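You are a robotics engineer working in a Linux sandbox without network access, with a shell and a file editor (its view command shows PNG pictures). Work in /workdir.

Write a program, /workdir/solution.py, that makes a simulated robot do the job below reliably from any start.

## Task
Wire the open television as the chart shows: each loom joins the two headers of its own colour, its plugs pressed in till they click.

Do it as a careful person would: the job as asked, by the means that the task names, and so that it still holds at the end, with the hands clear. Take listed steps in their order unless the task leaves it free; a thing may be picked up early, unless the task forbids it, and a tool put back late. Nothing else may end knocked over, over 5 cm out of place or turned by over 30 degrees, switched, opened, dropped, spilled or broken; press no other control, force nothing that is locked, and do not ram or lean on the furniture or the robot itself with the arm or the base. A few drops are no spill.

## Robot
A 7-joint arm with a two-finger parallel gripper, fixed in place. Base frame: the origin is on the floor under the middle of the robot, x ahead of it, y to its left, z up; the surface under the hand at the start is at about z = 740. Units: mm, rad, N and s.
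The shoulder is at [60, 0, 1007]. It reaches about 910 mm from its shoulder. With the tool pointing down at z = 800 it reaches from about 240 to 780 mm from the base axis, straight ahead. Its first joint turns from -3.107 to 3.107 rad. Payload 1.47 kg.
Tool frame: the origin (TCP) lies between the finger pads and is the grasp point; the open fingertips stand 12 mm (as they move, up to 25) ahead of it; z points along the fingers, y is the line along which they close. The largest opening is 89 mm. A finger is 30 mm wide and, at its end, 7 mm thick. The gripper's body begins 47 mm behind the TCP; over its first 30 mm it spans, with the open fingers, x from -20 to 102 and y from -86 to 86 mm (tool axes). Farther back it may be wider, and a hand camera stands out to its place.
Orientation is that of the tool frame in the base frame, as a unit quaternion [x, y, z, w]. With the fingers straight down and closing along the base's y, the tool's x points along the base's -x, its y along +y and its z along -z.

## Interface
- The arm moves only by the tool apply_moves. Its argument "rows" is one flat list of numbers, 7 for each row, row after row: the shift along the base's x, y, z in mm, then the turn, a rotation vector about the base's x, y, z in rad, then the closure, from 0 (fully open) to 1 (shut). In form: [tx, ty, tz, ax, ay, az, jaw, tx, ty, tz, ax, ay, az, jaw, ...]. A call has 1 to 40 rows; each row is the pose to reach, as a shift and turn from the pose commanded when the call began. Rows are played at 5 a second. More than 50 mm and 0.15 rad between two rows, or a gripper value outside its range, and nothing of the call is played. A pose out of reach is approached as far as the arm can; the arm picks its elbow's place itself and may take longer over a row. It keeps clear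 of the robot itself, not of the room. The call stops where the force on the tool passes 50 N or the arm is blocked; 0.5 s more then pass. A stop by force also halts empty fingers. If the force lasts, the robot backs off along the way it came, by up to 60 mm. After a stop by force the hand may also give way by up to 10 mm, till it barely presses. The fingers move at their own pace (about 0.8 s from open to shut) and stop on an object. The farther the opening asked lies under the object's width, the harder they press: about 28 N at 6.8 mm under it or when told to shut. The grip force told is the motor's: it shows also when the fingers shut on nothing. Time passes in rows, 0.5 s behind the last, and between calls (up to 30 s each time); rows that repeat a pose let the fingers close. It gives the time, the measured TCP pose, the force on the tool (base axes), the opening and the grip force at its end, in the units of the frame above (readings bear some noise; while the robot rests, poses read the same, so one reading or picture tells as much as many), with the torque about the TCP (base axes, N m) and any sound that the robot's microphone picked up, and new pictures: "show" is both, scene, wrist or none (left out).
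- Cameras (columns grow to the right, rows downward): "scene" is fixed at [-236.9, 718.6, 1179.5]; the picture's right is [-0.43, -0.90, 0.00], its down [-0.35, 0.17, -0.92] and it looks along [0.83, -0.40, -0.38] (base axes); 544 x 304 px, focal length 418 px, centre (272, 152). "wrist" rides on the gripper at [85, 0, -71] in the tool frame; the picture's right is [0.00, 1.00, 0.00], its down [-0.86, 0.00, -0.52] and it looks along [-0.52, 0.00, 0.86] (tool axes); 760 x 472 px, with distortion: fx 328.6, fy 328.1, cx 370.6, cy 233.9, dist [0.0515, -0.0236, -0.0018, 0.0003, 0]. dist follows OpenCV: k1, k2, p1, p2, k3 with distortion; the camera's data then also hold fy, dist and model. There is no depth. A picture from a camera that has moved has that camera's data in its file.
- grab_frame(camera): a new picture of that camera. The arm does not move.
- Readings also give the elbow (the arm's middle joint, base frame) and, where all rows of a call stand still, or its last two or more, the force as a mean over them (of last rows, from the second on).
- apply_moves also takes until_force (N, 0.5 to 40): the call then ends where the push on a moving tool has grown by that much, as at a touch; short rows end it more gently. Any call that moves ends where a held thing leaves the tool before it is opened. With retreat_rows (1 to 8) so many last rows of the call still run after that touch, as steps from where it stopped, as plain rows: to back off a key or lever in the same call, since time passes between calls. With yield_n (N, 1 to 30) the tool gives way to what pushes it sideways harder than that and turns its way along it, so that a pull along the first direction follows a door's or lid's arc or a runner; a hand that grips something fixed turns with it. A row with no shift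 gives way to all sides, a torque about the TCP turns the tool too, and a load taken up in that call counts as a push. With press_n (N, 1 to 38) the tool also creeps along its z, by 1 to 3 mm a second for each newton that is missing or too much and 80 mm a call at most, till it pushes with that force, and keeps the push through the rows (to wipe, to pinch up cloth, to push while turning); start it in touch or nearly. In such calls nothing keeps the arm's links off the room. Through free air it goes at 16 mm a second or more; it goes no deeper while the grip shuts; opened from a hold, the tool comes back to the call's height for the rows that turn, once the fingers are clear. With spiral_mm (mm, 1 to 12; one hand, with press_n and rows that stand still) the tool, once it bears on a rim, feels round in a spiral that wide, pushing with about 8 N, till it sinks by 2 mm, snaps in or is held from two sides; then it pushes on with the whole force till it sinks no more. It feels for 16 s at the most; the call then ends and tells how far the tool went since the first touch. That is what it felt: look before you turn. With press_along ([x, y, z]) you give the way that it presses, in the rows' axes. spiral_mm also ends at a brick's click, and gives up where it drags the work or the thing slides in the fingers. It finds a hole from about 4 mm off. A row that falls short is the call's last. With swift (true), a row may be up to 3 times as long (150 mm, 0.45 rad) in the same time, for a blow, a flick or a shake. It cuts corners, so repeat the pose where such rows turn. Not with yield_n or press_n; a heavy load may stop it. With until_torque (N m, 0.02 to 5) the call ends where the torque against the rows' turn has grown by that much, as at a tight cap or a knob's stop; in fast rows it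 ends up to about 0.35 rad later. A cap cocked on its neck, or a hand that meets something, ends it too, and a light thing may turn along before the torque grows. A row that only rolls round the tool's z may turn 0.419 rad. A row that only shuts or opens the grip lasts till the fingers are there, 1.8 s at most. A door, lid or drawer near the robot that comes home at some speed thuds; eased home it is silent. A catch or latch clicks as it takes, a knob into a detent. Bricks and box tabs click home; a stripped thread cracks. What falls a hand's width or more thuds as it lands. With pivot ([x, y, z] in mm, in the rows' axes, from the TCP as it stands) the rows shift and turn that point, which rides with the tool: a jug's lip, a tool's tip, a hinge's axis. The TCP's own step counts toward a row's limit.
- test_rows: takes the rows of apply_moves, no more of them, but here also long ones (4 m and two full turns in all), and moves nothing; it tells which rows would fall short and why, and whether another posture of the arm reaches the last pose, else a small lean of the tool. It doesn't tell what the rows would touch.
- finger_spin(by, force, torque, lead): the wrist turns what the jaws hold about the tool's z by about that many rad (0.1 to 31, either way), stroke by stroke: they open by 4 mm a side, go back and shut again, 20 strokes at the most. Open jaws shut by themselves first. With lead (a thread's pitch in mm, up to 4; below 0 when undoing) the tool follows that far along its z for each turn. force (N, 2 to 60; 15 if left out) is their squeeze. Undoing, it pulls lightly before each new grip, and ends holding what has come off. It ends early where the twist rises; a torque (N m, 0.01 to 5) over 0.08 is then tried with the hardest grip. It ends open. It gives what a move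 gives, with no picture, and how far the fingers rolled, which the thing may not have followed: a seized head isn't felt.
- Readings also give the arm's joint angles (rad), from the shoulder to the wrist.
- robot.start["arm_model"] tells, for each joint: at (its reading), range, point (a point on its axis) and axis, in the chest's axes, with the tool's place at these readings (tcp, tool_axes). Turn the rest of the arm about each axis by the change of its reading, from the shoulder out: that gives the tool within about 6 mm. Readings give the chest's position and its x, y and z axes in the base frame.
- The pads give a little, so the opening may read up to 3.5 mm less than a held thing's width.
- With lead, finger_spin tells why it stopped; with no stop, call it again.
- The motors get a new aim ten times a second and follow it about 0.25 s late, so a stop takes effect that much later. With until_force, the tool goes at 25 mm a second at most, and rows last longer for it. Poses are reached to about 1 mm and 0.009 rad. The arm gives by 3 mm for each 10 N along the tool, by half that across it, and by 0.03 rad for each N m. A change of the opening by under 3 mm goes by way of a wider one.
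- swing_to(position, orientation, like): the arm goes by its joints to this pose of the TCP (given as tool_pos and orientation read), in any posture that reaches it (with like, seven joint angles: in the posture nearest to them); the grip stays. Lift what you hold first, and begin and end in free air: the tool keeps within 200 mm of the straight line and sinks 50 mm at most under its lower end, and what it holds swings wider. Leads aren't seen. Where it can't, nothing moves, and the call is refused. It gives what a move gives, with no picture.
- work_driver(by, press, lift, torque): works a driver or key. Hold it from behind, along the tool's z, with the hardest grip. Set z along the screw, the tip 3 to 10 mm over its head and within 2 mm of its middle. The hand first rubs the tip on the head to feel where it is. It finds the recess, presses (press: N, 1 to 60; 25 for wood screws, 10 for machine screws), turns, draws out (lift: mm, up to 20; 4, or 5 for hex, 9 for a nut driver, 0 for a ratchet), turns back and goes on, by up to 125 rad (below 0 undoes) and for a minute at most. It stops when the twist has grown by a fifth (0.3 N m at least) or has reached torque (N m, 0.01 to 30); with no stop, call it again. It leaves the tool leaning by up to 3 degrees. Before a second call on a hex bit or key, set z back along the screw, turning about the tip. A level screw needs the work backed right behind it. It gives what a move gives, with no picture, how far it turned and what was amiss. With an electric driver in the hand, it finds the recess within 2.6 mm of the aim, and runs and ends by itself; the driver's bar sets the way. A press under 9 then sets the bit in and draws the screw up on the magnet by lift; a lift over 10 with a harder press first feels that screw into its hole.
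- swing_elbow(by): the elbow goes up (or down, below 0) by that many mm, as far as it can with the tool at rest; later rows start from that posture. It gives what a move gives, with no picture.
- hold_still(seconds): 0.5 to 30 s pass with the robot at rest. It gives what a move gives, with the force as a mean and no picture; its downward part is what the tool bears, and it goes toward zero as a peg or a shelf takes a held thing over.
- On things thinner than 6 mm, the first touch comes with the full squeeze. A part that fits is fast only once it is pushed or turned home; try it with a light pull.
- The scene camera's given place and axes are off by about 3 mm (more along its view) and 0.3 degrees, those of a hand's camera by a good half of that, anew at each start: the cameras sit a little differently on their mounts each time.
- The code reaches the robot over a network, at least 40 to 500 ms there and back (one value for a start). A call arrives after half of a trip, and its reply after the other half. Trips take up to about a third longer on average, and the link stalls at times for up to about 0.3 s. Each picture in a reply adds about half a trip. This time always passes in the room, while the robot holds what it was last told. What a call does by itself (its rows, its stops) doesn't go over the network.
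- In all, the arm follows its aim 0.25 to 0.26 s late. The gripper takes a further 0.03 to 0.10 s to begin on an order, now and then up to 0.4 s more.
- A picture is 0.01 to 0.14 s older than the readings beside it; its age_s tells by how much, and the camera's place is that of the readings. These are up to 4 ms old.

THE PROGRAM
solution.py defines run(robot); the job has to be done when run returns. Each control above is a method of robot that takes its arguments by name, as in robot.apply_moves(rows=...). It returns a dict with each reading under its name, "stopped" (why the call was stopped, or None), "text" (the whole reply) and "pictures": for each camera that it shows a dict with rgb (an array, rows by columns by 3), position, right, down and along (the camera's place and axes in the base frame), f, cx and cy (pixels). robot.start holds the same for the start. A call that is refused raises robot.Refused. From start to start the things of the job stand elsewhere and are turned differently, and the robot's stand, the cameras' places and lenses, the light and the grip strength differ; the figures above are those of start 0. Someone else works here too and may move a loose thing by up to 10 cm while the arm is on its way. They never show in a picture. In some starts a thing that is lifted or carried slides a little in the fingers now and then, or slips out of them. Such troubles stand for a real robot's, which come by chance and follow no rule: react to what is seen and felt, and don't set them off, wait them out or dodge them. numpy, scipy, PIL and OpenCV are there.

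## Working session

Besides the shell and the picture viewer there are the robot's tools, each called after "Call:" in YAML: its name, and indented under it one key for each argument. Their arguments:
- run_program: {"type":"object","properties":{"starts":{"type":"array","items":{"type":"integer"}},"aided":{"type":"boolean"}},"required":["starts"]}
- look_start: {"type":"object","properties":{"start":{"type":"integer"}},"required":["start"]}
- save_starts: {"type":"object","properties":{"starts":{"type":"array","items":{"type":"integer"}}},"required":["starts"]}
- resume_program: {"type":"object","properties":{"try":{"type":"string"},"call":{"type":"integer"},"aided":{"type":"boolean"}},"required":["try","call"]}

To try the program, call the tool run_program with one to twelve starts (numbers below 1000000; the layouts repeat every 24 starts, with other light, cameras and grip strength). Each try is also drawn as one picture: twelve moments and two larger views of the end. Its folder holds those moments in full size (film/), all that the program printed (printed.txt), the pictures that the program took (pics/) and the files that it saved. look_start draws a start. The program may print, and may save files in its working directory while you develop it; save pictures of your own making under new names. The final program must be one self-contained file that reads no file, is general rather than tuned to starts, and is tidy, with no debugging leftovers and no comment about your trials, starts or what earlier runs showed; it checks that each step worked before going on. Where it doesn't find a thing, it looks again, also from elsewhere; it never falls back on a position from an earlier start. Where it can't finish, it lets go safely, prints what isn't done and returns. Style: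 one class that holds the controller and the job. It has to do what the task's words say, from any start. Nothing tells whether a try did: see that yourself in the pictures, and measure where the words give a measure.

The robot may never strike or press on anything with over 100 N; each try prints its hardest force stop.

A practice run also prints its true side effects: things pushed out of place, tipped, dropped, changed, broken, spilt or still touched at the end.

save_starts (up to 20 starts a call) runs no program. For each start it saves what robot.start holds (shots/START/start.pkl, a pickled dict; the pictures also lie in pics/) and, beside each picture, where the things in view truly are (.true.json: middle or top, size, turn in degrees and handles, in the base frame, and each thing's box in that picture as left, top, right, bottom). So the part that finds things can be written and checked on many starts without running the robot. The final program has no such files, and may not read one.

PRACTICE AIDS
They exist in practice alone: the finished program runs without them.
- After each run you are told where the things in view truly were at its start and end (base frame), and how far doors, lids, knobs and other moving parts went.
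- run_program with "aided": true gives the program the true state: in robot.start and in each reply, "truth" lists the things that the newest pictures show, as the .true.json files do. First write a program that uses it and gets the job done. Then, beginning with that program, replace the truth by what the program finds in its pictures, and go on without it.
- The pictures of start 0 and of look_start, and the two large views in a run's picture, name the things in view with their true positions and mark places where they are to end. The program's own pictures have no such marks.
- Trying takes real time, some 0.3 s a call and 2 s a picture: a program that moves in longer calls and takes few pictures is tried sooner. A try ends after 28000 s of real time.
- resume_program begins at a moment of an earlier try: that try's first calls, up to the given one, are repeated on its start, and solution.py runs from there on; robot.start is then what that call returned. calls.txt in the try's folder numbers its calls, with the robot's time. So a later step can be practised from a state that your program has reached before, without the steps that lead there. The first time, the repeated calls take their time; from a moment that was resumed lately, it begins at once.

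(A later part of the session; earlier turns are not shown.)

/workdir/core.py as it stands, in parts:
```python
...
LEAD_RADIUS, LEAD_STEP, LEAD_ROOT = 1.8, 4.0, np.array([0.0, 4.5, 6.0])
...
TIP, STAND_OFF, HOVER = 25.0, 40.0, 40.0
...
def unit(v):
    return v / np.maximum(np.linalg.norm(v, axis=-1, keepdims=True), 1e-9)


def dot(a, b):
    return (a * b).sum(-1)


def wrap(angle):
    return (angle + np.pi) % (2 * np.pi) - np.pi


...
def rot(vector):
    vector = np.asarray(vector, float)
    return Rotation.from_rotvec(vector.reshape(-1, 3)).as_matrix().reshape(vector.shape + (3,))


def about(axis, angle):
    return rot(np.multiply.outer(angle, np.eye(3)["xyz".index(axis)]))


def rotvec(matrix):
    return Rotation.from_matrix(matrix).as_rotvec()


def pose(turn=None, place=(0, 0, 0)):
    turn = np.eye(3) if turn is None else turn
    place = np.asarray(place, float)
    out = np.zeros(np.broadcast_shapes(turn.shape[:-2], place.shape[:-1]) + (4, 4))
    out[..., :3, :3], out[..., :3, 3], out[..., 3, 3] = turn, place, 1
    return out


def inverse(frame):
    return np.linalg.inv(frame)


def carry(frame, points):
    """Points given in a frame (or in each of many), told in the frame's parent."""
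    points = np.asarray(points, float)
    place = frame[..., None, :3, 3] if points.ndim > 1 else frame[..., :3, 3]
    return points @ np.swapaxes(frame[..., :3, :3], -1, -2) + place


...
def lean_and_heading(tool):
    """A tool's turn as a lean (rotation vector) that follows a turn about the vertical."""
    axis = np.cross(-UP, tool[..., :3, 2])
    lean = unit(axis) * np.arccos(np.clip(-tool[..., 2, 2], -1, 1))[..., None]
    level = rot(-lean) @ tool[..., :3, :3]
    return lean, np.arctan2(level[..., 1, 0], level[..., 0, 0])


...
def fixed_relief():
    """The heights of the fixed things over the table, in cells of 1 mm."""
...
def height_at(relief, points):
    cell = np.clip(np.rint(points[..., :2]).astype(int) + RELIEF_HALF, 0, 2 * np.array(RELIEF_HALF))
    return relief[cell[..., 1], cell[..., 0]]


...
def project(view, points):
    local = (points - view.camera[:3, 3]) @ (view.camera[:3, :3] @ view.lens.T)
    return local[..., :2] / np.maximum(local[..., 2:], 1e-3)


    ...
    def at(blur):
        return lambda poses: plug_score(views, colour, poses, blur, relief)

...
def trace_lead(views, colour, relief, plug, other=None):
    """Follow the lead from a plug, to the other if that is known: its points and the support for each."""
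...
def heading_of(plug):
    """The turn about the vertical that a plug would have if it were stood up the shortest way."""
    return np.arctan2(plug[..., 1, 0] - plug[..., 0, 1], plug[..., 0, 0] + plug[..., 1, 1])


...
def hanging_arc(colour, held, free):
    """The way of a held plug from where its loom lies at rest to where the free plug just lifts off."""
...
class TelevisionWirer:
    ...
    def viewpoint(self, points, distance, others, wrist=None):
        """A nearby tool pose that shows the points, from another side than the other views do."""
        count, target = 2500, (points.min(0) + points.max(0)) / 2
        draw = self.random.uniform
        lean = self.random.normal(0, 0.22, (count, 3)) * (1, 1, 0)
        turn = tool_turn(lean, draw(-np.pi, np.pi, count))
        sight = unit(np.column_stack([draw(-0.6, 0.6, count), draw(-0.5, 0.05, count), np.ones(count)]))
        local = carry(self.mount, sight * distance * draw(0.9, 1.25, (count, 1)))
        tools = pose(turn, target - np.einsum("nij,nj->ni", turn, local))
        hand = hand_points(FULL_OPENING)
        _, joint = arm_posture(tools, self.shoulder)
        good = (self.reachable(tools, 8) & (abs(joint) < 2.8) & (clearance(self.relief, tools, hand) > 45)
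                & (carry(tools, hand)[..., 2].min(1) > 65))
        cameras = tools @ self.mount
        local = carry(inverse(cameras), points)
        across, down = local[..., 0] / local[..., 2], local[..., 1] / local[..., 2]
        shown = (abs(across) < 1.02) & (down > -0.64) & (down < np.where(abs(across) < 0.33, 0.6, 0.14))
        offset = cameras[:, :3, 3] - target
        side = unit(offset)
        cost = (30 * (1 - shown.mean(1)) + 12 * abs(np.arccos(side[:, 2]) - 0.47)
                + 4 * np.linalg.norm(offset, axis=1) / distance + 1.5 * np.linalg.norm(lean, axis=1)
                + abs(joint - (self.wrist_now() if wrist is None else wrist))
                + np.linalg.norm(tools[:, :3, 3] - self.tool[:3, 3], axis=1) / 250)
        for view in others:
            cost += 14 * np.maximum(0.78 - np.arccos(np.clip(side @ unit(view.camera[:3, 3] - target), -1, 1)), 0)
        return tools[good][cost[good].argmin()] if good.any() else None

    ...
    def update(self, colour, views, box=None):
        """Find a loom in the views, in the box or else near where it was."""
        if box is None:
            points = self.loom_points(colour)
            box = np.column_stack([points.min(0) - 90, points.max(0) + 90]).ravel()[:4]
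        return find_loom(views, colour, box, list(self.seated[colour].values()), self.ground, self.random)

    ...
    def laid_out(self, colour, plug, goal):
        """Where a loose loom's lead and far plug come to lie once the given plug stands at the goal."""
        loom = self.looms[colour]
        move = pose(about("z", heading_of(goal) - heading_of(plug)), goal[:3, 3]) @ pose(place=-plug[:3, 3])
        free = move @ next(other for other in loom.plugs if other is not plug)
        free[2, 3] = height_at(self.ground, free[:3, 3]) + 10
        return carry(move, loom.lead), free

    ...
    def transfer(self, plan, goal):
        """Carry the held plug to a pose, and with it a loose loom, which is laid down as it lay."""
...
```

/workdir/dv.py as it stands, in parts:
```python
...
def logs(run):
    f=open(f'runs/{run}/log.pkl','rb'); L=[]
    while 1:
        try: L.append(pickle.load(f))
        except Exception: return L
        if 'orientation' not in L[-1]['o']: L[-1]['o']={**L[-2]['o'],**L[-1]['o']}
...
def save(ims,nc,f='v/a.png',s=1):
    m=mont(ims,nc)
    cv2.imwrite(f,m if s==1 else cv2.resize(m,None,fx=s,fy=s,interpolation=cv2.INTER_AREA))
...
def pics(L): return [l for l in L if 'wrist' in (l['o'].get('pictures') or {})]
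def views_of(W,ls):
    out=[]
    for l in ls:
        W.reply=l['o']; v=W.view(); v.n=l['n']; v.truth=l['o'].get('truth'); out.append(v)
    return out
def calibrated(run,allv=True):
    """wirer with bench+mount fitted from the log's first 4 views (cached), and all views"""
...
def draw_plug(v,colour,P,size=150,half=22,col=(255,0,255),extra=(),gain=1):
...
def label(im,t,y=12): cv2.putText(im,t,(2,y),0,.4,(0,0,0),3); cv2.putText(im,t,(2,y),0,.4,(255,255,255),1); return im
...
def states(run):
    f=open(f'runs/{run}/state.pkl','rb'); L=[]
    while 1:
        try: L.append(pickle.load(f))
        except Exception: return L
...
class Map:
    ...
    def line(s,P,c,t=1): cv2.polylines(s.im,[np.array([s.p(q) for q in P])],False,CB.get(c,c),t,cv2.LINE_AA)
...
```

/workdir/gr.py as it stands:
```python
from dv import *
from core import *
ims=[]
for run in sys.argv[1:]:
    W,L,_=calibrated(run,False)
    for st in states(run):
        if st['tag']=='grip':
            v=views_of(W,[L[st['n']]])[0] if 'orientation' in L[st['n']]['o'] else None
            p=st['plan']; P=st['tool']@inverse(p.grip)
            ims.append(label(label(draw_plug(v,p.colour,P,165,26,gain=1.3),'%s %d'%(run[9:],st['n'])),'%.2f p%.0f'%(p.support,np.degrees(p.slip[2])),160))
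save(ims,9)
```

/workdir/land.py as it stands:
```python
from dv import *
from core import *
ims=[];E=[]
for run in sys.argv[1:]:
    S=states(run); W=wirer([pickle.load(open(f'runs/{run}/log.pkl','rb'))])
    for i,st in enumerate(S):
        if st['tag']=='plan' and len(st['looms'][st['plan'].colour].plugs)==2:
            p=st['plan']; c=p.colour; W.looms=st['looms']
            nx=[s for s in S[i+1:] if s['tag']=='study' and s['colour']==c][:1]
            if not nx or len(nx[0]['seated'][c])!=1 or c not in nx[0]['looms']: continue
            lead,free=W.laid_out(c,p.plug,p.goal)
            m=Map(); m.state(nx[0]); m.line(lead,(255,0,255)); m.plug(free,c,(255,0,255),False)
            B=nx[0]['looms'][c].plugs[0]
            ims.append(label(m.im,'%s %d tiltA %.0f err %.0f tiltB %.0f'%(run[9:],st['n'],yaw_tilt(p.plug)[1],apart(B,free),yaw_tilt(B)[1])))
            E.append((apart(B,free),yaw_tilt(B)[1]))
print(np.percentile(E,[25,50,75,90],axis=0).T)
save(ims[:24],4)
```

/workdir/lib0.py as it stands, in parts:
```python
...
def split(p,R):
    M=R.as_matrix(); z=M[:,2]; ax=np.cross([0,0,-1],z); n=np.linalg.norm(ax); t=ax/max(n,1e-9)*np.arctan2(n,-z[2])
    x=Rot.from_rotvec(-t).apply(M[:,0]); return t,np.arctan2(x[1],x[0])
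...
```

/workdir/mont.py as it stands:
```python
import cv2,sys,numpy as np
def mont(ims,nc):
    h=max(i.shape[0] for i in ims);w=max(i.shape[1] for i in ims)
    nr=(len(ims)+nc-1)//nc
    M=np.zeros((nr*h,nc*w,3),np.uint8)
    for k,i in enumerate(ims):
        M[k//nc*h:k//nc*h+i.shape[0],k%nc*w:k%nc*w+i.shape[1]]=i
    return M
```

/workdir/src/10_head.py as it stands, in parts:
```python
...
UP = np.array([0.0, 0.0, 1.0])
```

View /workdir/v/a.png

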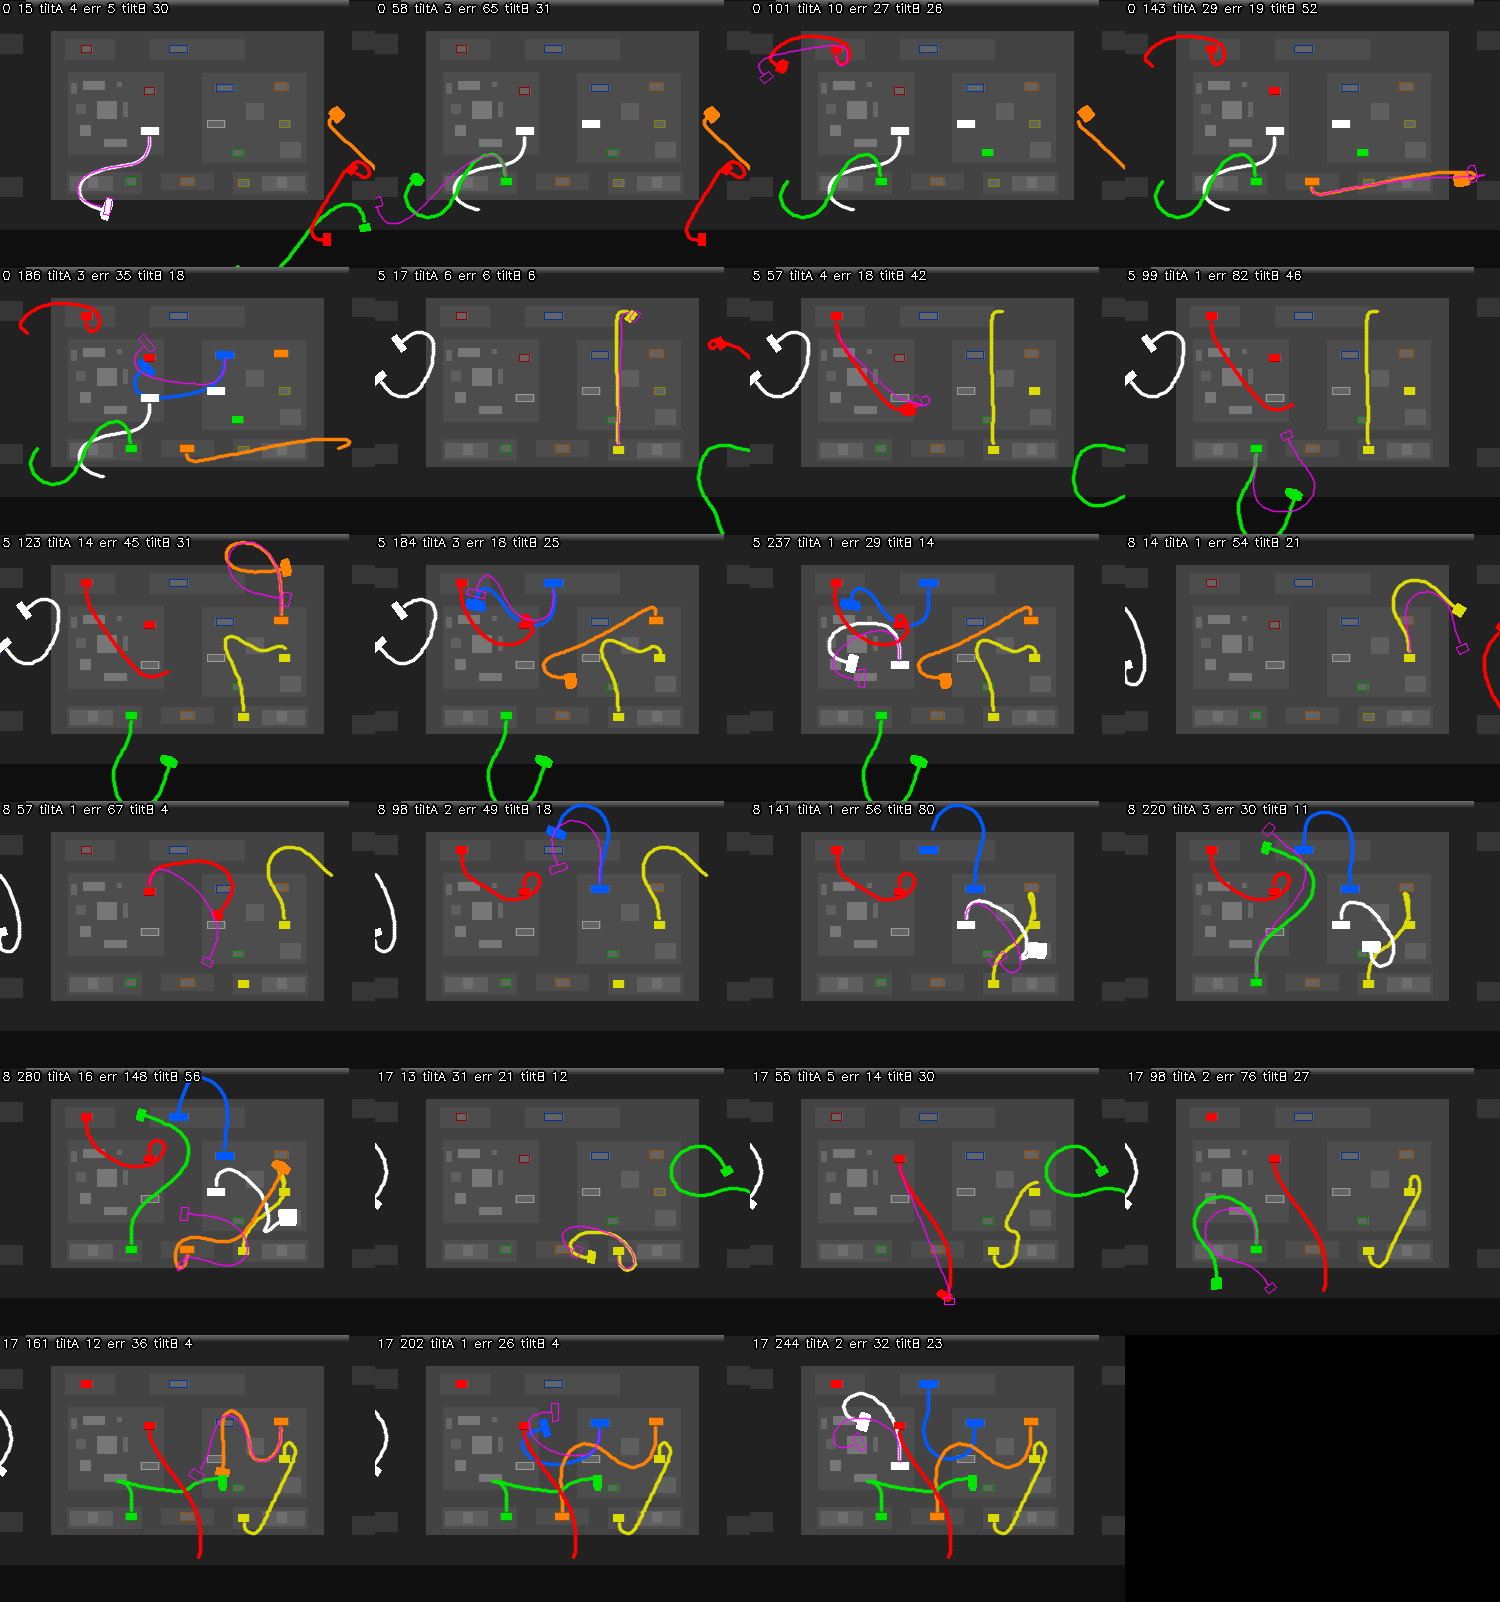

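```bash
cd /workdir && cat > /tmp/rod.py <<'E'
from core import *
PAR=dict(lead=2e-6,plug=1e-4,twist=1.0)
def rod_between(plug, lead, other):
    lead = lead if np.linalg.norm(lead[0] - carry(plug, LEAD_ROOT)) < np.linalg.norm(lead[-1] - carry(plug, LEAD_ROOT)) else lead[::-1]
    joints = np.vstack([plug[:3, 3], carry(plug, LEAD_ROOT), lead[2:-2:3], carry(other, LEAD_ROOT), other[:3, 3]])
    return SimpleNamespace(ends=(plug, other), links=np.diff(joints, axis=0))

def bend(rod, relief, held, path):
    count = len(rod.links)
    turns = np.tile(held[:3, :3] @ rod.ends[0][:3, :3].T, (count, 1, 1))
    lengths = np.linalg.norm(rod.links, axis=1); lengths[[0,-1]]=0
    weights = PAR['lead'] * lengths; weights[-1] = PAR['plug']
    give = (lengths[1:] + lengths[:-1]) / 2
    differ = np.kron(np.diff(np.eye(count), axis=0), np.eye(3))
    for goal in path:
        links = np.einsum("nij,nj->ni", turns, rod.links)
        points = held[:3, 3] + np.cumsum(links, 0)
        moves = (np.tri(count)[:, None, :, None] * np.cross(np.eye(3), links[:, None]).transpose(2, 0, 1)).reshape(count, 3, -1)
        t=unit(links[1:]+links[:-1])
        K=(np.eye(3)+(PAR['twist']-1)*t[:,:,None]*t[:,None])/give[:,None,None]
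        KD=(K@differ.reshape(count-1,3,-1)).reshape(differ.shape)
        stiff = differ.T @ KD + 0.006 * np.eye(3 * count)
        load = KD.T @ rotvec(turns[1:] @ np.swapaxes(turns[:-1], 1, 2)).ravel() + weights @ moves[:, 2]
        sunk = points[:, 2] - LEAD_RADIUS - height_at(relief, points)
        rows, misses = 0.02 * moves[sunk < 0, 2], 0.02 * sunk[sunk < 0]
        if goal is not None:
            rows = np.vstack([rows, 0.1 * moves[-1], np.eye(3 * count)[-3:]])
            misses = np.r_[misses, 0.1 * (points[-1] - goal[:3, 3]), rotvec(turns[-1] @ rod.ends[1][:3, :3] @ goal[:3, :3].T)]
        step = np.linalg.solve((stiff + rows.T @ rows)[3:, 3:], -(load + rows.T @ misses)[3:])
        turns[1:] = rot(step.reshape(-1, 3) / max(abs(step).max() / 0.3, 1)) @ turns[1:]
    rod.energy=(dot(*[rotvec(turns[1:] @ np.swapaxes(turns[:-1], 1, 2))]*2)/give).sum()
    return points, turns[-1] @ rod.ends[1][:3, :3]
E
cat > /tmp/a.py <<'E'
from dv import *
from core import *
H=[];F=[]
for run in sys.argv[1:]:
    S=states(run); W,L,_=calibrated(run,False); V=views_of(W,pics(L)[-3:])
    for i,st in enumerate(S):
        if st['tag']=='plan' and len(st['looms'][st['plan'].colour].plugs)==2:
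            p=st['plan']; c=p.colour; lo=st['looms'][c]
            nx=[s for s in S[i+1:] if s['tag']=='study' and s['colour']==c][:1]
            if not nx or len(nx[0]['seated'][c])!=1 or c not in nx[0]['looms'] or abs(p.plug[0,3])<190: continue
            B0=[q for q in lo.plugs if q is not p.plug][0]; W.looms=st['looms']
            lead,free=W.laid_out(c,p.plug,p.goal)
            top=hanging_arc(c,p.goal[:3,3],free[:3,3])[-1]
            H.append((run,c,p.plug,lo.lead,B0,p.goal,top,nx[0]['looms'][c].plugs[0],free,nx[0]['looms'][c].lead))
            if len(S[-1]['seated'][c])==2:
                se=list(S[-1]['seated'][c].values()); l,sup=trace_lead(V,c,W.ground,*se)
                if sup.mean()>.6: F.append((run,c,p.plug,lo.lead,B0,se[0],se[1],l,nx[0]['looms'][c].plugs[0]))
pickle.dump((H,F),open('/tmp/rod.pkl','wb')); print(len(H),len(F))
E
python /tmp/a.py 014_start{0,5,8,17}; cat > /tmp/b.py <<'E'
from dv import *
sys.path.append('/tmp'); from rod import *
H,F=pickle.load(open('/tmp/rod.pkl','rb')); R=fixed_relief()
for lead,plug,tw in [(l,p,t) for t in (.7,) for l in (0.5e-6,1e-6,2e-6,4e-6) for p in (3e-5,1e-4,2e-4,4e-4)]:
    PAR.update(lead=lead,plug=plug,twist=tw); e=[];dz=[]; t=time.time()
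    for run,c,A,l,B,goal,top,B1,free,_ in H:
        P,T=bend(rod_between(A,l,B),R*0-999,pose(goal[:3,:3],top),[None]*30)
        e.append(np.linalg.norm((P[-1]-B1[:3,3])[:2])); dz.append(P[-1,2]-B1[2,3])
    print(lead,plug,tw,np.percentile(e,[25,50,75,90]).round(),np.percentile(dz,[10,50,90]).round(),'%.3f'%((time.time()-t)/len(H)))
E
OMP_NUM_THREADS=1 python /tmp/b.py
```

```text
21 8
5e-07 3e-05 0.7 [27. 41. 56. 70.] [23. 48. 65.] 0.015
5e-07 0.0001 0.7 [14. 22. 32. 53.] [-13.  20.  36.] 0.015
5e-07 0.0002 0.7 [14. 17. 27. 40.] [-42.   2.  13.] 0.015
5e-07 0.0004 0.7 [17. 30. 36. 45.] [-68. -19.   0.] 0.015
1e-06 3e-05 0.7 [21. 33. 45. 58.] [ 0. 27. 47.] 0.014
1e-06 0.0001 0.7 [15. 22. 35. 58.] [-29.  11.  26.] 0.014
1e-06 0.0002 0.7 [16. 24. 32. 47.] [-54.  -2.   6.] 0.014
1e-06 0.0004 0.7 [20. 32. 41. 52.] [-76. -22.  -2.] 0.014
2e-06 3e-05 0.7 [23. 32. 50. 62.] [-32.   7.  29.] 0.019
2e-06 0.0001 0.7 [22. 29. 42. 65.] [-56.  -2.  13.] 0.025
2e-06 0.0002 0.7 [27. 32. 39. 56.] [-72.  -8.   1.] 0.016
2e-06 0.0004 0.7 [26. 37. 47. 61.] [-86. -26.  -5.] 0.016
4e-06 3e-05 0.7 [33. 41. 58. 70.] [-72.  -7.   7.] 0.015
4e-06 0.0001 0.7 [36. 43. 51. 69.] [-81. -11.  -1.] 0.015
4e-06 0.0002 0.7 [35. 43. 48. 68.] [-89. -17.  -4.] 0.014
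4e-06 0.0004 0.7 [35. 44. 54. 70.] [-98. -33. -12.] 0.017
```

```bash
cd /workdir && cat > /tmp/c.py <<'E'
from dv import *
sys.path.append('/tmp'); from rod import *
H,F=pickle.load(open('/tmp/rod.pkl','rb')); R=fixed_relief()
ims=[]
for tw in (.3,.7,1,1.5):
  PAR.update(lead=5e-7,plug=2e-4,twist=tw); E=[]
  for run,c,A,l,B,s0,s1,fl,B1 in F:
    rod=rod_between(A,l,B); B0=pose(about('z',heading_of(s0)-heading_of(A)),s0[:3,3])@pose(place=-A[:3,3])@B
    m=Map(); m.line(fl,c,2); m.plug(s0,c); m.plug(s1,c); m.plug(B1,c,fill=False); es=[]
    d0=wrap(heading_of(s1)-heading_of(B0))
    for d,col in ((d0,(255,0,255)),(d0-np.sign(d0)*2*np.pi,(255,255,0))):
        sh=np.minimum(np.arange(1,41)/20,1)
        path=pose(about('z',heading_of(B0)+d*sh),B0[:3,3]+np.outer(sh,s1[:3,3]-B0[:3,3])+np.outer(np.interp(np.arange(40),(0,5,25,30),(0,40,40,0)),UP))
        P,T=bend(rod,R,s0,path); m.line(P,col); es.append((cKDTree(fl[:,:2]).query(P[:,:2])[0].max(),rod.energy,P[:,2].max()))
    E.append(min(es)[0])
    if tw==1: ims.append(label(m.im,' | '.join('e%.0f E%.2f z%.0f'%e for e in es)+' z%.0f d%.0f'%(fl[:,2].max(),np.degrees(d0))))
  print(tw,np.round(E))
save(ims,4)
E
OMP_NUM_THREADS=1 python /tmp/c.py
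```

```text
0.3 [27.  5. 15.  7.  6.  7.  6. 18.]
0.7 [21.  5. 13.  5.  6.  7.  6. 18.]
1 [20.  5. 13.  5.  6.  7.  6. 18.]
1.5 [20.  5. 14.  5.  6.  7.  7. 19.]
```

View /workdir/v/a.png

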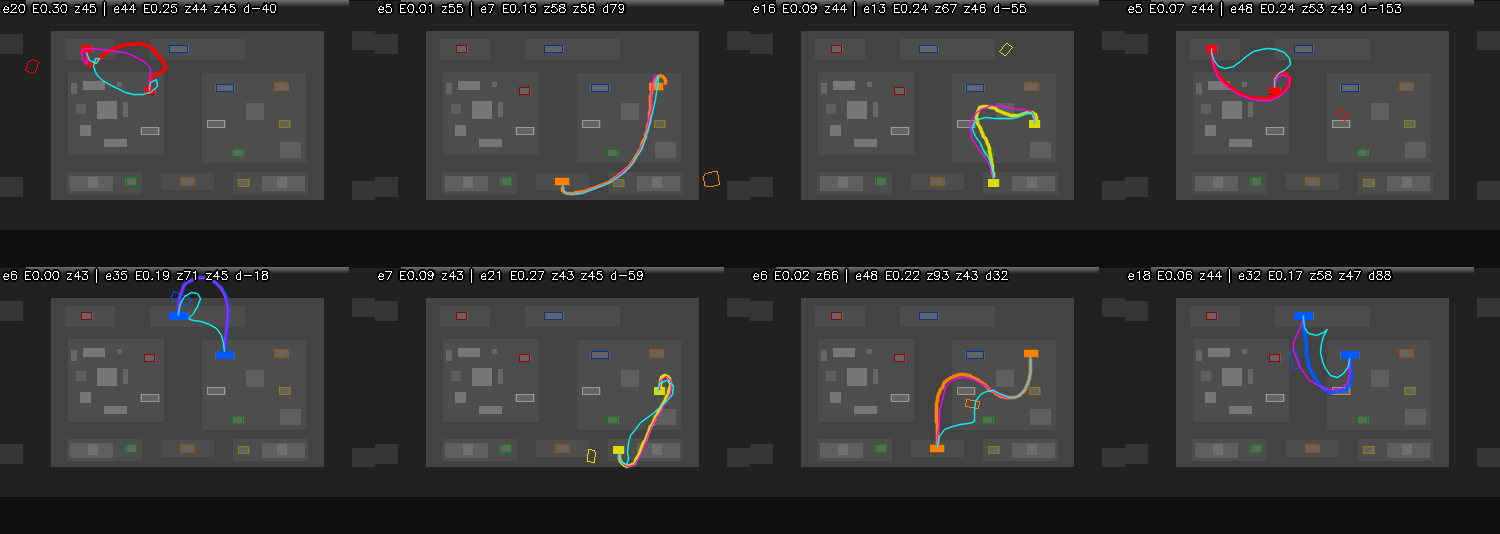

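```bash
cd /workdir
cat > calls.py <<'E'
from dv import *
from core import *
run=sys.argv[1]; L=logs(run); B=pickle.load(open(f'runs/{run}/cal.pkl','rb'))[0]
for l in L[int(sys.argv[2]):int(sys.argv[3])+1]:
    o=l['o']; T=inverse(B)@pose(Rotation.from_quat(o['orientation']).as_matrix(),o['tool_pos']); ln,h=lean_and_heading(T)
    print(l['n'],'%.0fs'%o['time'],'>'.join([w for w in l['who'] if w not in('run','h','f','put','play','<genexpr>')][-2:]),'tip',carry(T,(0,0,TIP)).round(1),'lean',np.degrees(ln[:2]).round(),'h%.0f'%np.degrees(h),'F',(B[:3,:3].T@o['wrist_force']).round(1),'op',o['opening'],'q7 %.1f'%o['joint angles'][6],o.get('heard') or '',(o['stopped'] or '')[:30],o.get('the tool went since the first touch',''))
E
cat > at.py <<'E'
# at.py run:n ... -> crops of the last 4 pictures up to call n (+4) round the planned plug, with planned fingertips
from dv import *
from core import *
ims=[]
for a in sys.argv[1:]:
    run,n=a.split(':'); n=int(n); W,L,_=calibrated(run,False)
    st=[s for s in states(run) if s['tag']=='plan' and s['n']<=n][-1]; p=st['plan']
    for v in views_of(W,[l for l in pics(L) if l['n']<=st['n']+3][-4:]):
        S=380; half=45; im=draw_plug(v,p.colour,p.plug,S,half)
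        c=project(v,p.plug[:3,3]); s=S/(2*half*v.lens[0,0]/dot(p.plug[:3,3]-v.camera[:3,3],v.camera[:3,2]))
        px=lambda P:np.clip((project(v,P)-c)*s+S/2,-9999,9999).astype(np.int32)
        if np.isfinite(p.cost):
          for sd in (1,-1): cv2.polylines(im,[px(carry(p.pick,[(x,sd*(p.opening/2+y),TIP) for x,y in ((-15,0),(15,0),(15,7),(-15,7))]))],True,(0,255,255))
        for lo in st['looms'].values():
            for q in px(lo.lead): cv2.circle(im,tuple(map(int,q)),1,(255,0,255),-1)
        ims.append(label(im,'%s %d'%(run,v.n)))
save(ims,4)
E
python calls.py 014_start17 78 87; python calls.py 014_start5 206 211;python calls.py 014_start5 261 265; python calls.py 014_start17 269 273; python at.py 014_start5:205 014_start5:257 014_start17:76 014_start17:265
```

```text
78 187s take>travel tip [  24.3 -158.    84.7] lean [-2. 22.] h-108 F [-0.4 -0.2 -1.2] op 23.9 q7 2.6   
79 189s take>move tip [  22.7 -157.1   55.1] lean [-2. 22.] h-108 F [ 0.2 -0.6 -0.8] op 23.9 q7 2.5   
80 190s take>move tip [  15.8 -158.7   34.4] lean [-2. 21.] h-108 F [-0.3 -1.1  0.7] op 23.9 q7 2.6   
81 191s take>settle tip [  14.9 -159.2   35.6] lean [-2. 21.] h-108 F [ 0.1  0.7 -0.1] op 23.9 q7 2.6   
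82 192s take>settle tip [  15.4 -157.3   35.3] lean [-2. 21.] h-108 F [-0.8 -0.5  0.1] op 23.9 q7 2.6   
83 194s take>move tip [   7.1 -159.5   18. ] lean [-2. 21.] h-108 F [ 0.1 -0.4 -0.5] op 23.9 q7 2.6   
84 195s take>grip_to tip [   7.2 -159.6   18.1] lean [-2. 21.] h-108 F [ 0.2 -0.4  0.1] op 13.9 q7 2.6   
85 197s transfer>move tip [-29.3 -96.4  78.3] lean [-2. 21.] h-108 F [-0.   0.1 -0.4] op 13.9 q7 2.8   
86 204s transfer>move tip [-140.4   94.2   76. ] lean [8. 0.] h90 F [0.2 0.7 0.3] op 13.9 q7 0.5 pop  
87 205s transfer>move tip [-140.1   95.5   78.3] lean [ 7. -0.] h90 F [ 0.1 -0.5  0.7] op 13.9 q7 0.5   
206 451s take>travel tip [-123.7   65.1  107.4] lean [-6. -6.] h78 F [-0.2 -0.4  0.4] op 32.5 q7 0.6   
207 452s take>move tip [-123.5   63.7   76.3] lean [-5. -6.] h78 F [-0.1 -0.1  0.9] op 32.5 q7 0.6   
208 454s take>move tip [-122.    63.9   55.4] lean [-5. -6.] h78 F [0.  0.3 0. ] op 32.5 q7 0.7   
209 455s take>settle tip [-121.6   62.6   55.4] lean [-6. -6.] h78 F [ 0.4 -0.3  0.6] op 32.5 q7 0.7   
210 456s take>move tip [-121.4   62.3   47. ] lean [-5. -7.] h78 F [-0.7  0.2  0.5] op 32.5 q7 0.7  stopped in row 4: the force on 
211 458s let_go>grip_to tip [-121.3   62.1   47.2] lean [-5. -7.] h78 F [ 1.  -0.3  1.1] op 39.7 q7 0.7   
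261 556s take>settle tip [-131.6  -23.5   51.6] lean [20. -6.] h170 F [ 0.5 -0.3  0.6] op 35.1 q7 -0.5   
262 557s take>settle tip [-131.1  -21.9   50.6] lean [20. -6.] h169 F [-0.2  0.3 -0.3] op 35.1 q7 -0.4   
263 559s take>move tip [-130.4  -16.4   34. ] lean [20. -5.] h170 F [-0.8 -0.3 -0.1] op 35.1 q7 -0.3   
264 561s take>grip_to tip [-130.8  -18.5   33.7] lean [20. -5.] h170 F [ 1.2 -6.5  5.7] op 27.0 q7 -0.3   
265 563s let_go>grip_to tip [-131.8  -18.7   34.6] lean [20. -5.] h170 F [-0.6  0.6 -0.5] op 34.1 q7 -0.3   
269 586s take>settle tip [-101.9   44.    54.4] lean [-13.   1.] h172 F [-0.4  0.4  0.3] op 34.8 q7 -1.2   
270 587s take>settle tip [-101.2   42.8   54. ] lean [-12.   1.] h173 F [-0.8  0.3  0.2] op 34.8 q7 -1.2   
271 589s take>move tip [-102.5   38.    36.5] lean [-12.   1.] h172 F [0.7 0.4 0.9] op 34.8 q7 -1.2   
272 590s take>grip_to tip [-102.2   38.1   37. ] lean [-12.   1.] h172 F [ 1.5 -0.3  1.5] op 25.2 q7 -1.2   
273 592s transfer>move tip [-66.4  23.8  78.5] lean [-12.   1.] h172 F [0.4 0.9 0.2] op 0.0 q7 -1.3   
```

View /workdir/v/a.png

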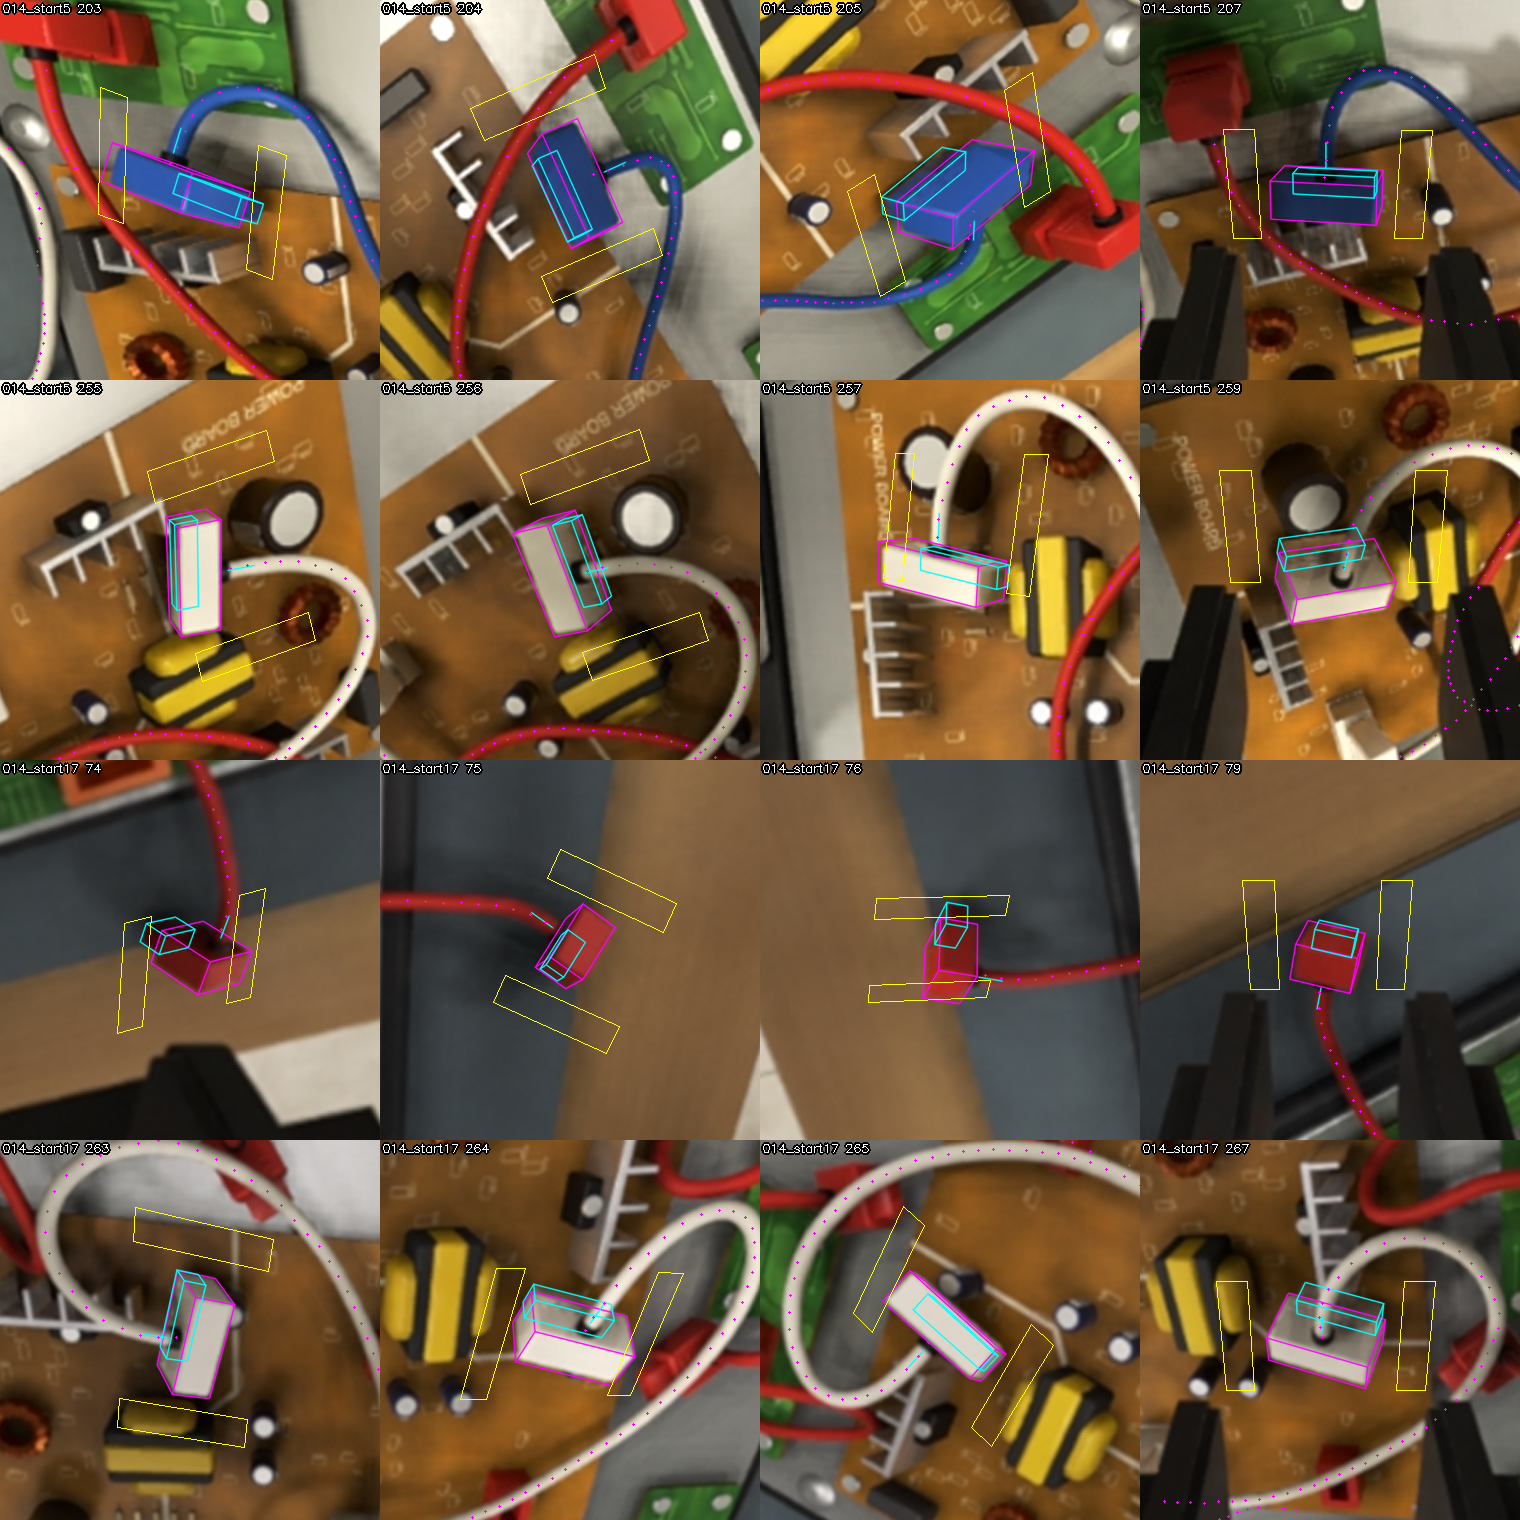

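```bash
cd /workdir && cat > /tmp/a.py <<'E'
from dv import *
from core import *
import collections
D=collections.defaultdict(list);TT=collections.Counter();N=collections.Counter();PR=[]
for run in sys.argv[1:]:
    L=logs(run); B=pickle.load(open(f'runs/{run}/cal.pkl','rb'))[0]; prev=None
    for a,l in zip(L,L[1:]):
        k='>'.join([w for w in l['who'] if w not in('run','h','f','put','play','<genexpr>')][-2:])
        TT[k]+=l['o']['time']-a['o']['time']; N[k]+=1
        if 'press_n' in l['kw']:
            PR.append((l['o']['time']-a['o']['time'],l['o'].get('heard'),l['o'].get('the tool went since the first touch'),(B[:3,:3].T@(np.array(l['o']['tool_pos'])-a['o']['tool_pos'])).round(1),l['o']['wrist_force'][2]))
        if l['call']!='apply_moves' or l['o']['stopped'] or 'press_n' in l['kw']: continue
        r=np.reshape(l['kw']['rows'],(-1,7))[-1]
        miss=np.array(l['o']['tool_pos'])-a['o']['tool_pos']-r[:3]
        k2=k+('2' if k==prev else '')+('F' if 'until_force' in l['kw'] else ''); prev=k
        D[k2].append(np.r_[miss,r[:3]])
for k,v in D.items():
    v=np.array(v); print(k,len(v),'mean',v[:,:3].mean(0),'std',v[:,:3].std(0),'max',abs(v[:,:3]).max(0), 'gain',(1+(v[:,:3]*v[:,3:]).sum(0)/(v[:,3:]**2+1e-9).sum(0)) if 'settle' in k else '')
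print({k:(N[k],round(t)) for k,t in TT.items()})
for p in PR[:14]: print('%.0f'%p[0],*p[1:])
E
python /tmp/a.py 014_start{0,5,8,17}
```

```text
look>travel 58 mean [-0.05 -0.15  0.06] std [0.98 1.16 1.13] max [3.16 3.27 2.87] gain 
look>travel2 191 mean [ 0.06  0.06 -0.07] std [1.26 1.18 1.17] max [3.55 3.5  4.08] gain 
take>travel 54 mean [-0.14  0.04 -0.06] std [0.79 1.02 0.8 ] max [2.41 3.26 2.29] gain 
take>move 54 mean [-0.01  0.03  0.06] std [0.75 0.75 0.65] max [2.23 2.03 2.11] gain 
take>move2 52 mean [ 0.17 -0.17  0.13] std [0.59 0.58 0.64] max [1.83 1.58 1.86] gain 
take>settle 52 mean [ 0.04  0.03 -0.05] std [0.63 0.48 0.52] max [1.35 0.89 1.45] gain [1.49 1.28 1.14]
take>settle2 47 mean [0.01 0.05 0.03] std [0.54 0.45 0.42] max [1.64 0.98 1.04] gain [1.14 1.19 1.09]
take>moveF 47 mean [-0.17  0.02  0.03] std [0.6  0.67 0.49] max [1.55 1.47 1.02] gain 
take>grip_to 46 mean [-0.07  0.15  0.18] std [0.54 0.97 0.42] max [2.6 6.5 1.5] gain 
transfer>move 43 mean [-0.23 -0.06 -0.19] std [0.69 0.73 0.74] max [1.71 1.76 1.67] gain 
transfer>move2 84 mean [0.13 0.06 0.05] std [0.88 0.9  0.9 ] max [2.47 2.72 2.53] gain 
press_home>move 57 mean [-0.32  0.14 -0.78] std [1.06 0.91 2.05] max [4.07 2.96 9.07] gain 
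press_home>move2F 48 mean [-0.17 -0.05 -0.04] std [0.54 0.71 0.68] max [1.59 2.11 1.64] gain 
press_home>settle 52 mean [ 0.12 -0.12  0.29] std [0.43 0.43 0.88] max [1.02 1.12 3.49] gain [1.22 1.17 0.45]
press_home>settle2 45 mean [0.19 0.08 0.39] std [0.49 0.54 0.95] max [1.08 1.55 3.44] gain [1.05 1.04 0.54]
let_go>grip_to 52 mean [-0.05  0.04  0.02] std [0.18 0.26 0.34] max [0.9 1.2 1.1] gain 
let_go>move 52 mean [ 0.18 -0.25 -0.21] std [0.78 1.16 0.73] max [4.03 7.79 2.3 ] gain 
press_home>move2 10 mean [ 0.18 -0.14  0.12] std [0.53 0.54 0.95] max [1.21 1.24 2.01] gain 
{'look>travel': (249, 668), 'travel>raise_elbow': (23, 73), 'take>travel': (54, 239), 'take>move': (158, 250), 'take>settle': (99, 112), 'take>grip_to': (47, 69), 'transfer>move': (127, 410), 'check_grip>view': (52, 0), 'press_home>move': (119, 195), 'press_home>settle': (97, 110), 'seat_plug>press_home': (52, 403), 'let_go>grip_to': (52, 72), 'let_go>move': (52, 90)}
3 snap [-0.2, -0.1, -4.1] [ 0.3 -0.1 -6.6] 0.6
6 snap [-0.6, -0.6, -3.1] [-0.6 -0.4 -5.1] 0.2
5 snap [-0.1, 0.2, -3.7] [-0.1  1.  -8.1] -0.4
6 snap [-1.2, -2.2, -6.0] [  0.9  -2.1 -10.5] 1.5
4 snap [0.2, -0.2, -4.5] [  0.1  -0.6 -10.3] 0.7
4 snap [-0.4, -0.3, -4.7] [ 0.3 -1.4 -9. ] -0.1
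5 snap [-2.2, -2.1, -5.8] [ -0.6  -2.6 -10.2] 0.2
4 snap [-0.6, -0.9, -4.2] [ 0.5 -1.1 -7.1] -0.5
3 snap [-0.3, -0.1, -4.5] [-0.1 -0.2 -8.8] 0.1
4 snap [-0.5, -0.5, -4.9] [ 0.6 -0.4 -8.6] 2.4
4 snap [-0.5, -0.4, -3.8] [ 0.9 -1.  -9. ] 2.4
5 snap [0.0, 0.2, -3.5] [-1.   0.5 -7.9] 1.4
9 snap [-3.5, -0.1, -5.4] [ -0.1  -3.  -10.9] 1.3
4 snap [0.1, -0.1, -4.1] [-0.2  0.  -8.1] 1.4
```

```bash
cd /workdir && cat > /tmp/a.py <<'E'
from dv import *
from core import *
for run in sys.argv[1:]:
    L=logs(run); cmd=np.array(L[0]['o']['tool_pos']); R=Rotation.from_quat(L[0]['o']['orientation']).as_matrix()
    for a,l in zip(L,L[1:36]):
        k='>'.join([w for w in l['who'] if w not in('run','h','f','put','play','<genexpr>')][-2:])
        Rm=Rotation.from_quat(l['o']['orientation']).as_matrix()
        if l['call']=='apply_moves':
            r=np.reshape(l['kw']['rows'],(-1,7))[-1]; cmd=cmd+r[:3]; R=rot(r[3:6])@R
        print(l['n'],k,(l['o']['tool_pos']-cmd).round(1),np.degrees(rotvec(Rm@R.T)).round(1),(l['o']['stopped'] or '')[:150])
        if l['call']=='swing_to' or l['o']['stopped']: cmd=np.array(l['o']['tool_pos']); R=Rm
    print([l['o']['text'] for l in L if 'press_n' in l['kw']][0])
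E
python /tmp/a.py 014_start8
```

```text
1 look>travel [-1.4  0.8 -2.9] [ 0.1 -0.   0. ] 
2 look>travel [-0.7 -0.4  0.5] [ 0.1 -0.   0. ] 
3 look>travel [ 0.  -0.8 -0.3] [-0.1  0.1  0.1] 
4 look>travel [ 1.4 -0.8 -0.5] [-0.1  0.1  0. ] 
5 travel>raise_elbow [ 1.2 -0.9 -0.1] [-0.1  0.3 -0. ] 
6 look>travel [ 1.9 -2.3  0. ] [ 0.2 -0.2  0.1] 
7 look>travel [-1.1 -0.9 -1.1] [0.1 0.  0.4] 
8 look>travel [ 1.6 -0.1 -0.7] [-0.1  0.   0.4] 
9 look>travel [ 0.2 -2.4  0.5] [0.1 0.3 0.3] 
10 look>travel [ 0.1 -1.3 -1.6] [ 0.2 -0.2 -0.1] 
11 look>travel [-0.5  0.9  2.5] [-0.  -0.1  0.1] 
12 look>travel [-2.1 -0.6  1.2] [0.2 0.3 0.1] 
13 look>travel [ 0.5  0.1 -0.6] [ 0.1 -0.2 -0. ] 
14 look>travel [0.1 0.6 0.5] [-0.4  0.1  0.2] 
15 take>travel [ 0.3 -0.   0.1] [-0.2 -0.2  0.3] 
16 take>move [1. 1. 0.] [-0.1  0.   0.3] 
17 take>move [0.1 0.4 0.3] [0.1 0.1 0.1] 
18 take>settle [0.2 1.2 0.3] [-0.2 -0.1 -0.1] 
19 take>settle [-0.1  0.7 -0.1] [-0.  -0.1  0.3] 
20 take>move [ 0.2  0.2 -0.3] [0.  0.1 0. ] 
21 take>grip_to [ 0.2  0.1 -0.3] [0.  0.1 0. ] 
22 transfer>move [ 0.5  1.4 -1.7] [-0.3  0.2  0.2] 
23 transfer>move [0.2 0.2 0.2] [0.1 0.2 0.5] 
24 transfer>move [ 0.2  0.1 -0.4] [0.3 0.1 0.3] 
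25 check_grip>view [ 0.2  0.1 -0.4] [0.3 0.1 0.3] 
26 press_home>move [0.4 0.1 0.4] [0.  0.1 0.2] 
27 press_home>move [ 0.6  0.  -0.3] [ 0.2 -0.3  0.1] 
28 press_home>settle [ 0.7 -0.3 -0.1] [ 0.1  0.1 -0. ] 
29 press_home>settle [0.9 0.6 0.1] [ 0.3 -0.1  0.3] 
30 seat_plug>press_home [-1.  -1.7 -8.3] [ 0.3 -0.4  0.1] stopped in row 5: it sank and bears again, or is held from two sides; the commanded pose is now the measured one
31 let_go>grip_to [-0.1 -0.1  0. ] [ 0.  0. -0.] 
32 let_go>move [ 0.6  0.5 -2.1] [ 0.  0. -0.] 
33 look>travel [-0.4 -2.4 -0.1] [-0.1  0.1  0. ] 
34 look>travel [-1.   0.6  1.8] [ 0.3 -0.2  0.1] 
35 look>travel [ 1.5  1.2 -0.5] [ 0.1 -0.1  0.1] 
time: 91.8
tool_pos: [647.6, 160.0, 802.1]
orientation: [0.923, 0.385, 0.005, 0.0]
wrist_force: [0.8, -0.3, -0.4]
mean force: [-1.05, -0.46, 7.11]
torque: [-0.05, 0.03, 0.04]
opening: 13.8
grasp_force: 27.9
joint angles: [0.529, 0.675, -0.326, 1.614, 0.264, 0.885, -0.688]
elbow: [260.1, 97.2, 1205.8]
joints allow a turn about the tool's z of: [4.189, -2.967]
the tool went since the first touch: [-2.1, -1.7, -4.9]
chest position: [-0.1, 0.1, 1007.1]
chest axes: [[1.0, 0.0, 0.0], [0.0, 1.0, 0.0], [0.0, 0.0, 1.0]]
heard: snap
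stopped in row 5: it sank and bears again, or is held from two sides; the commanded pose is now the measured one
```

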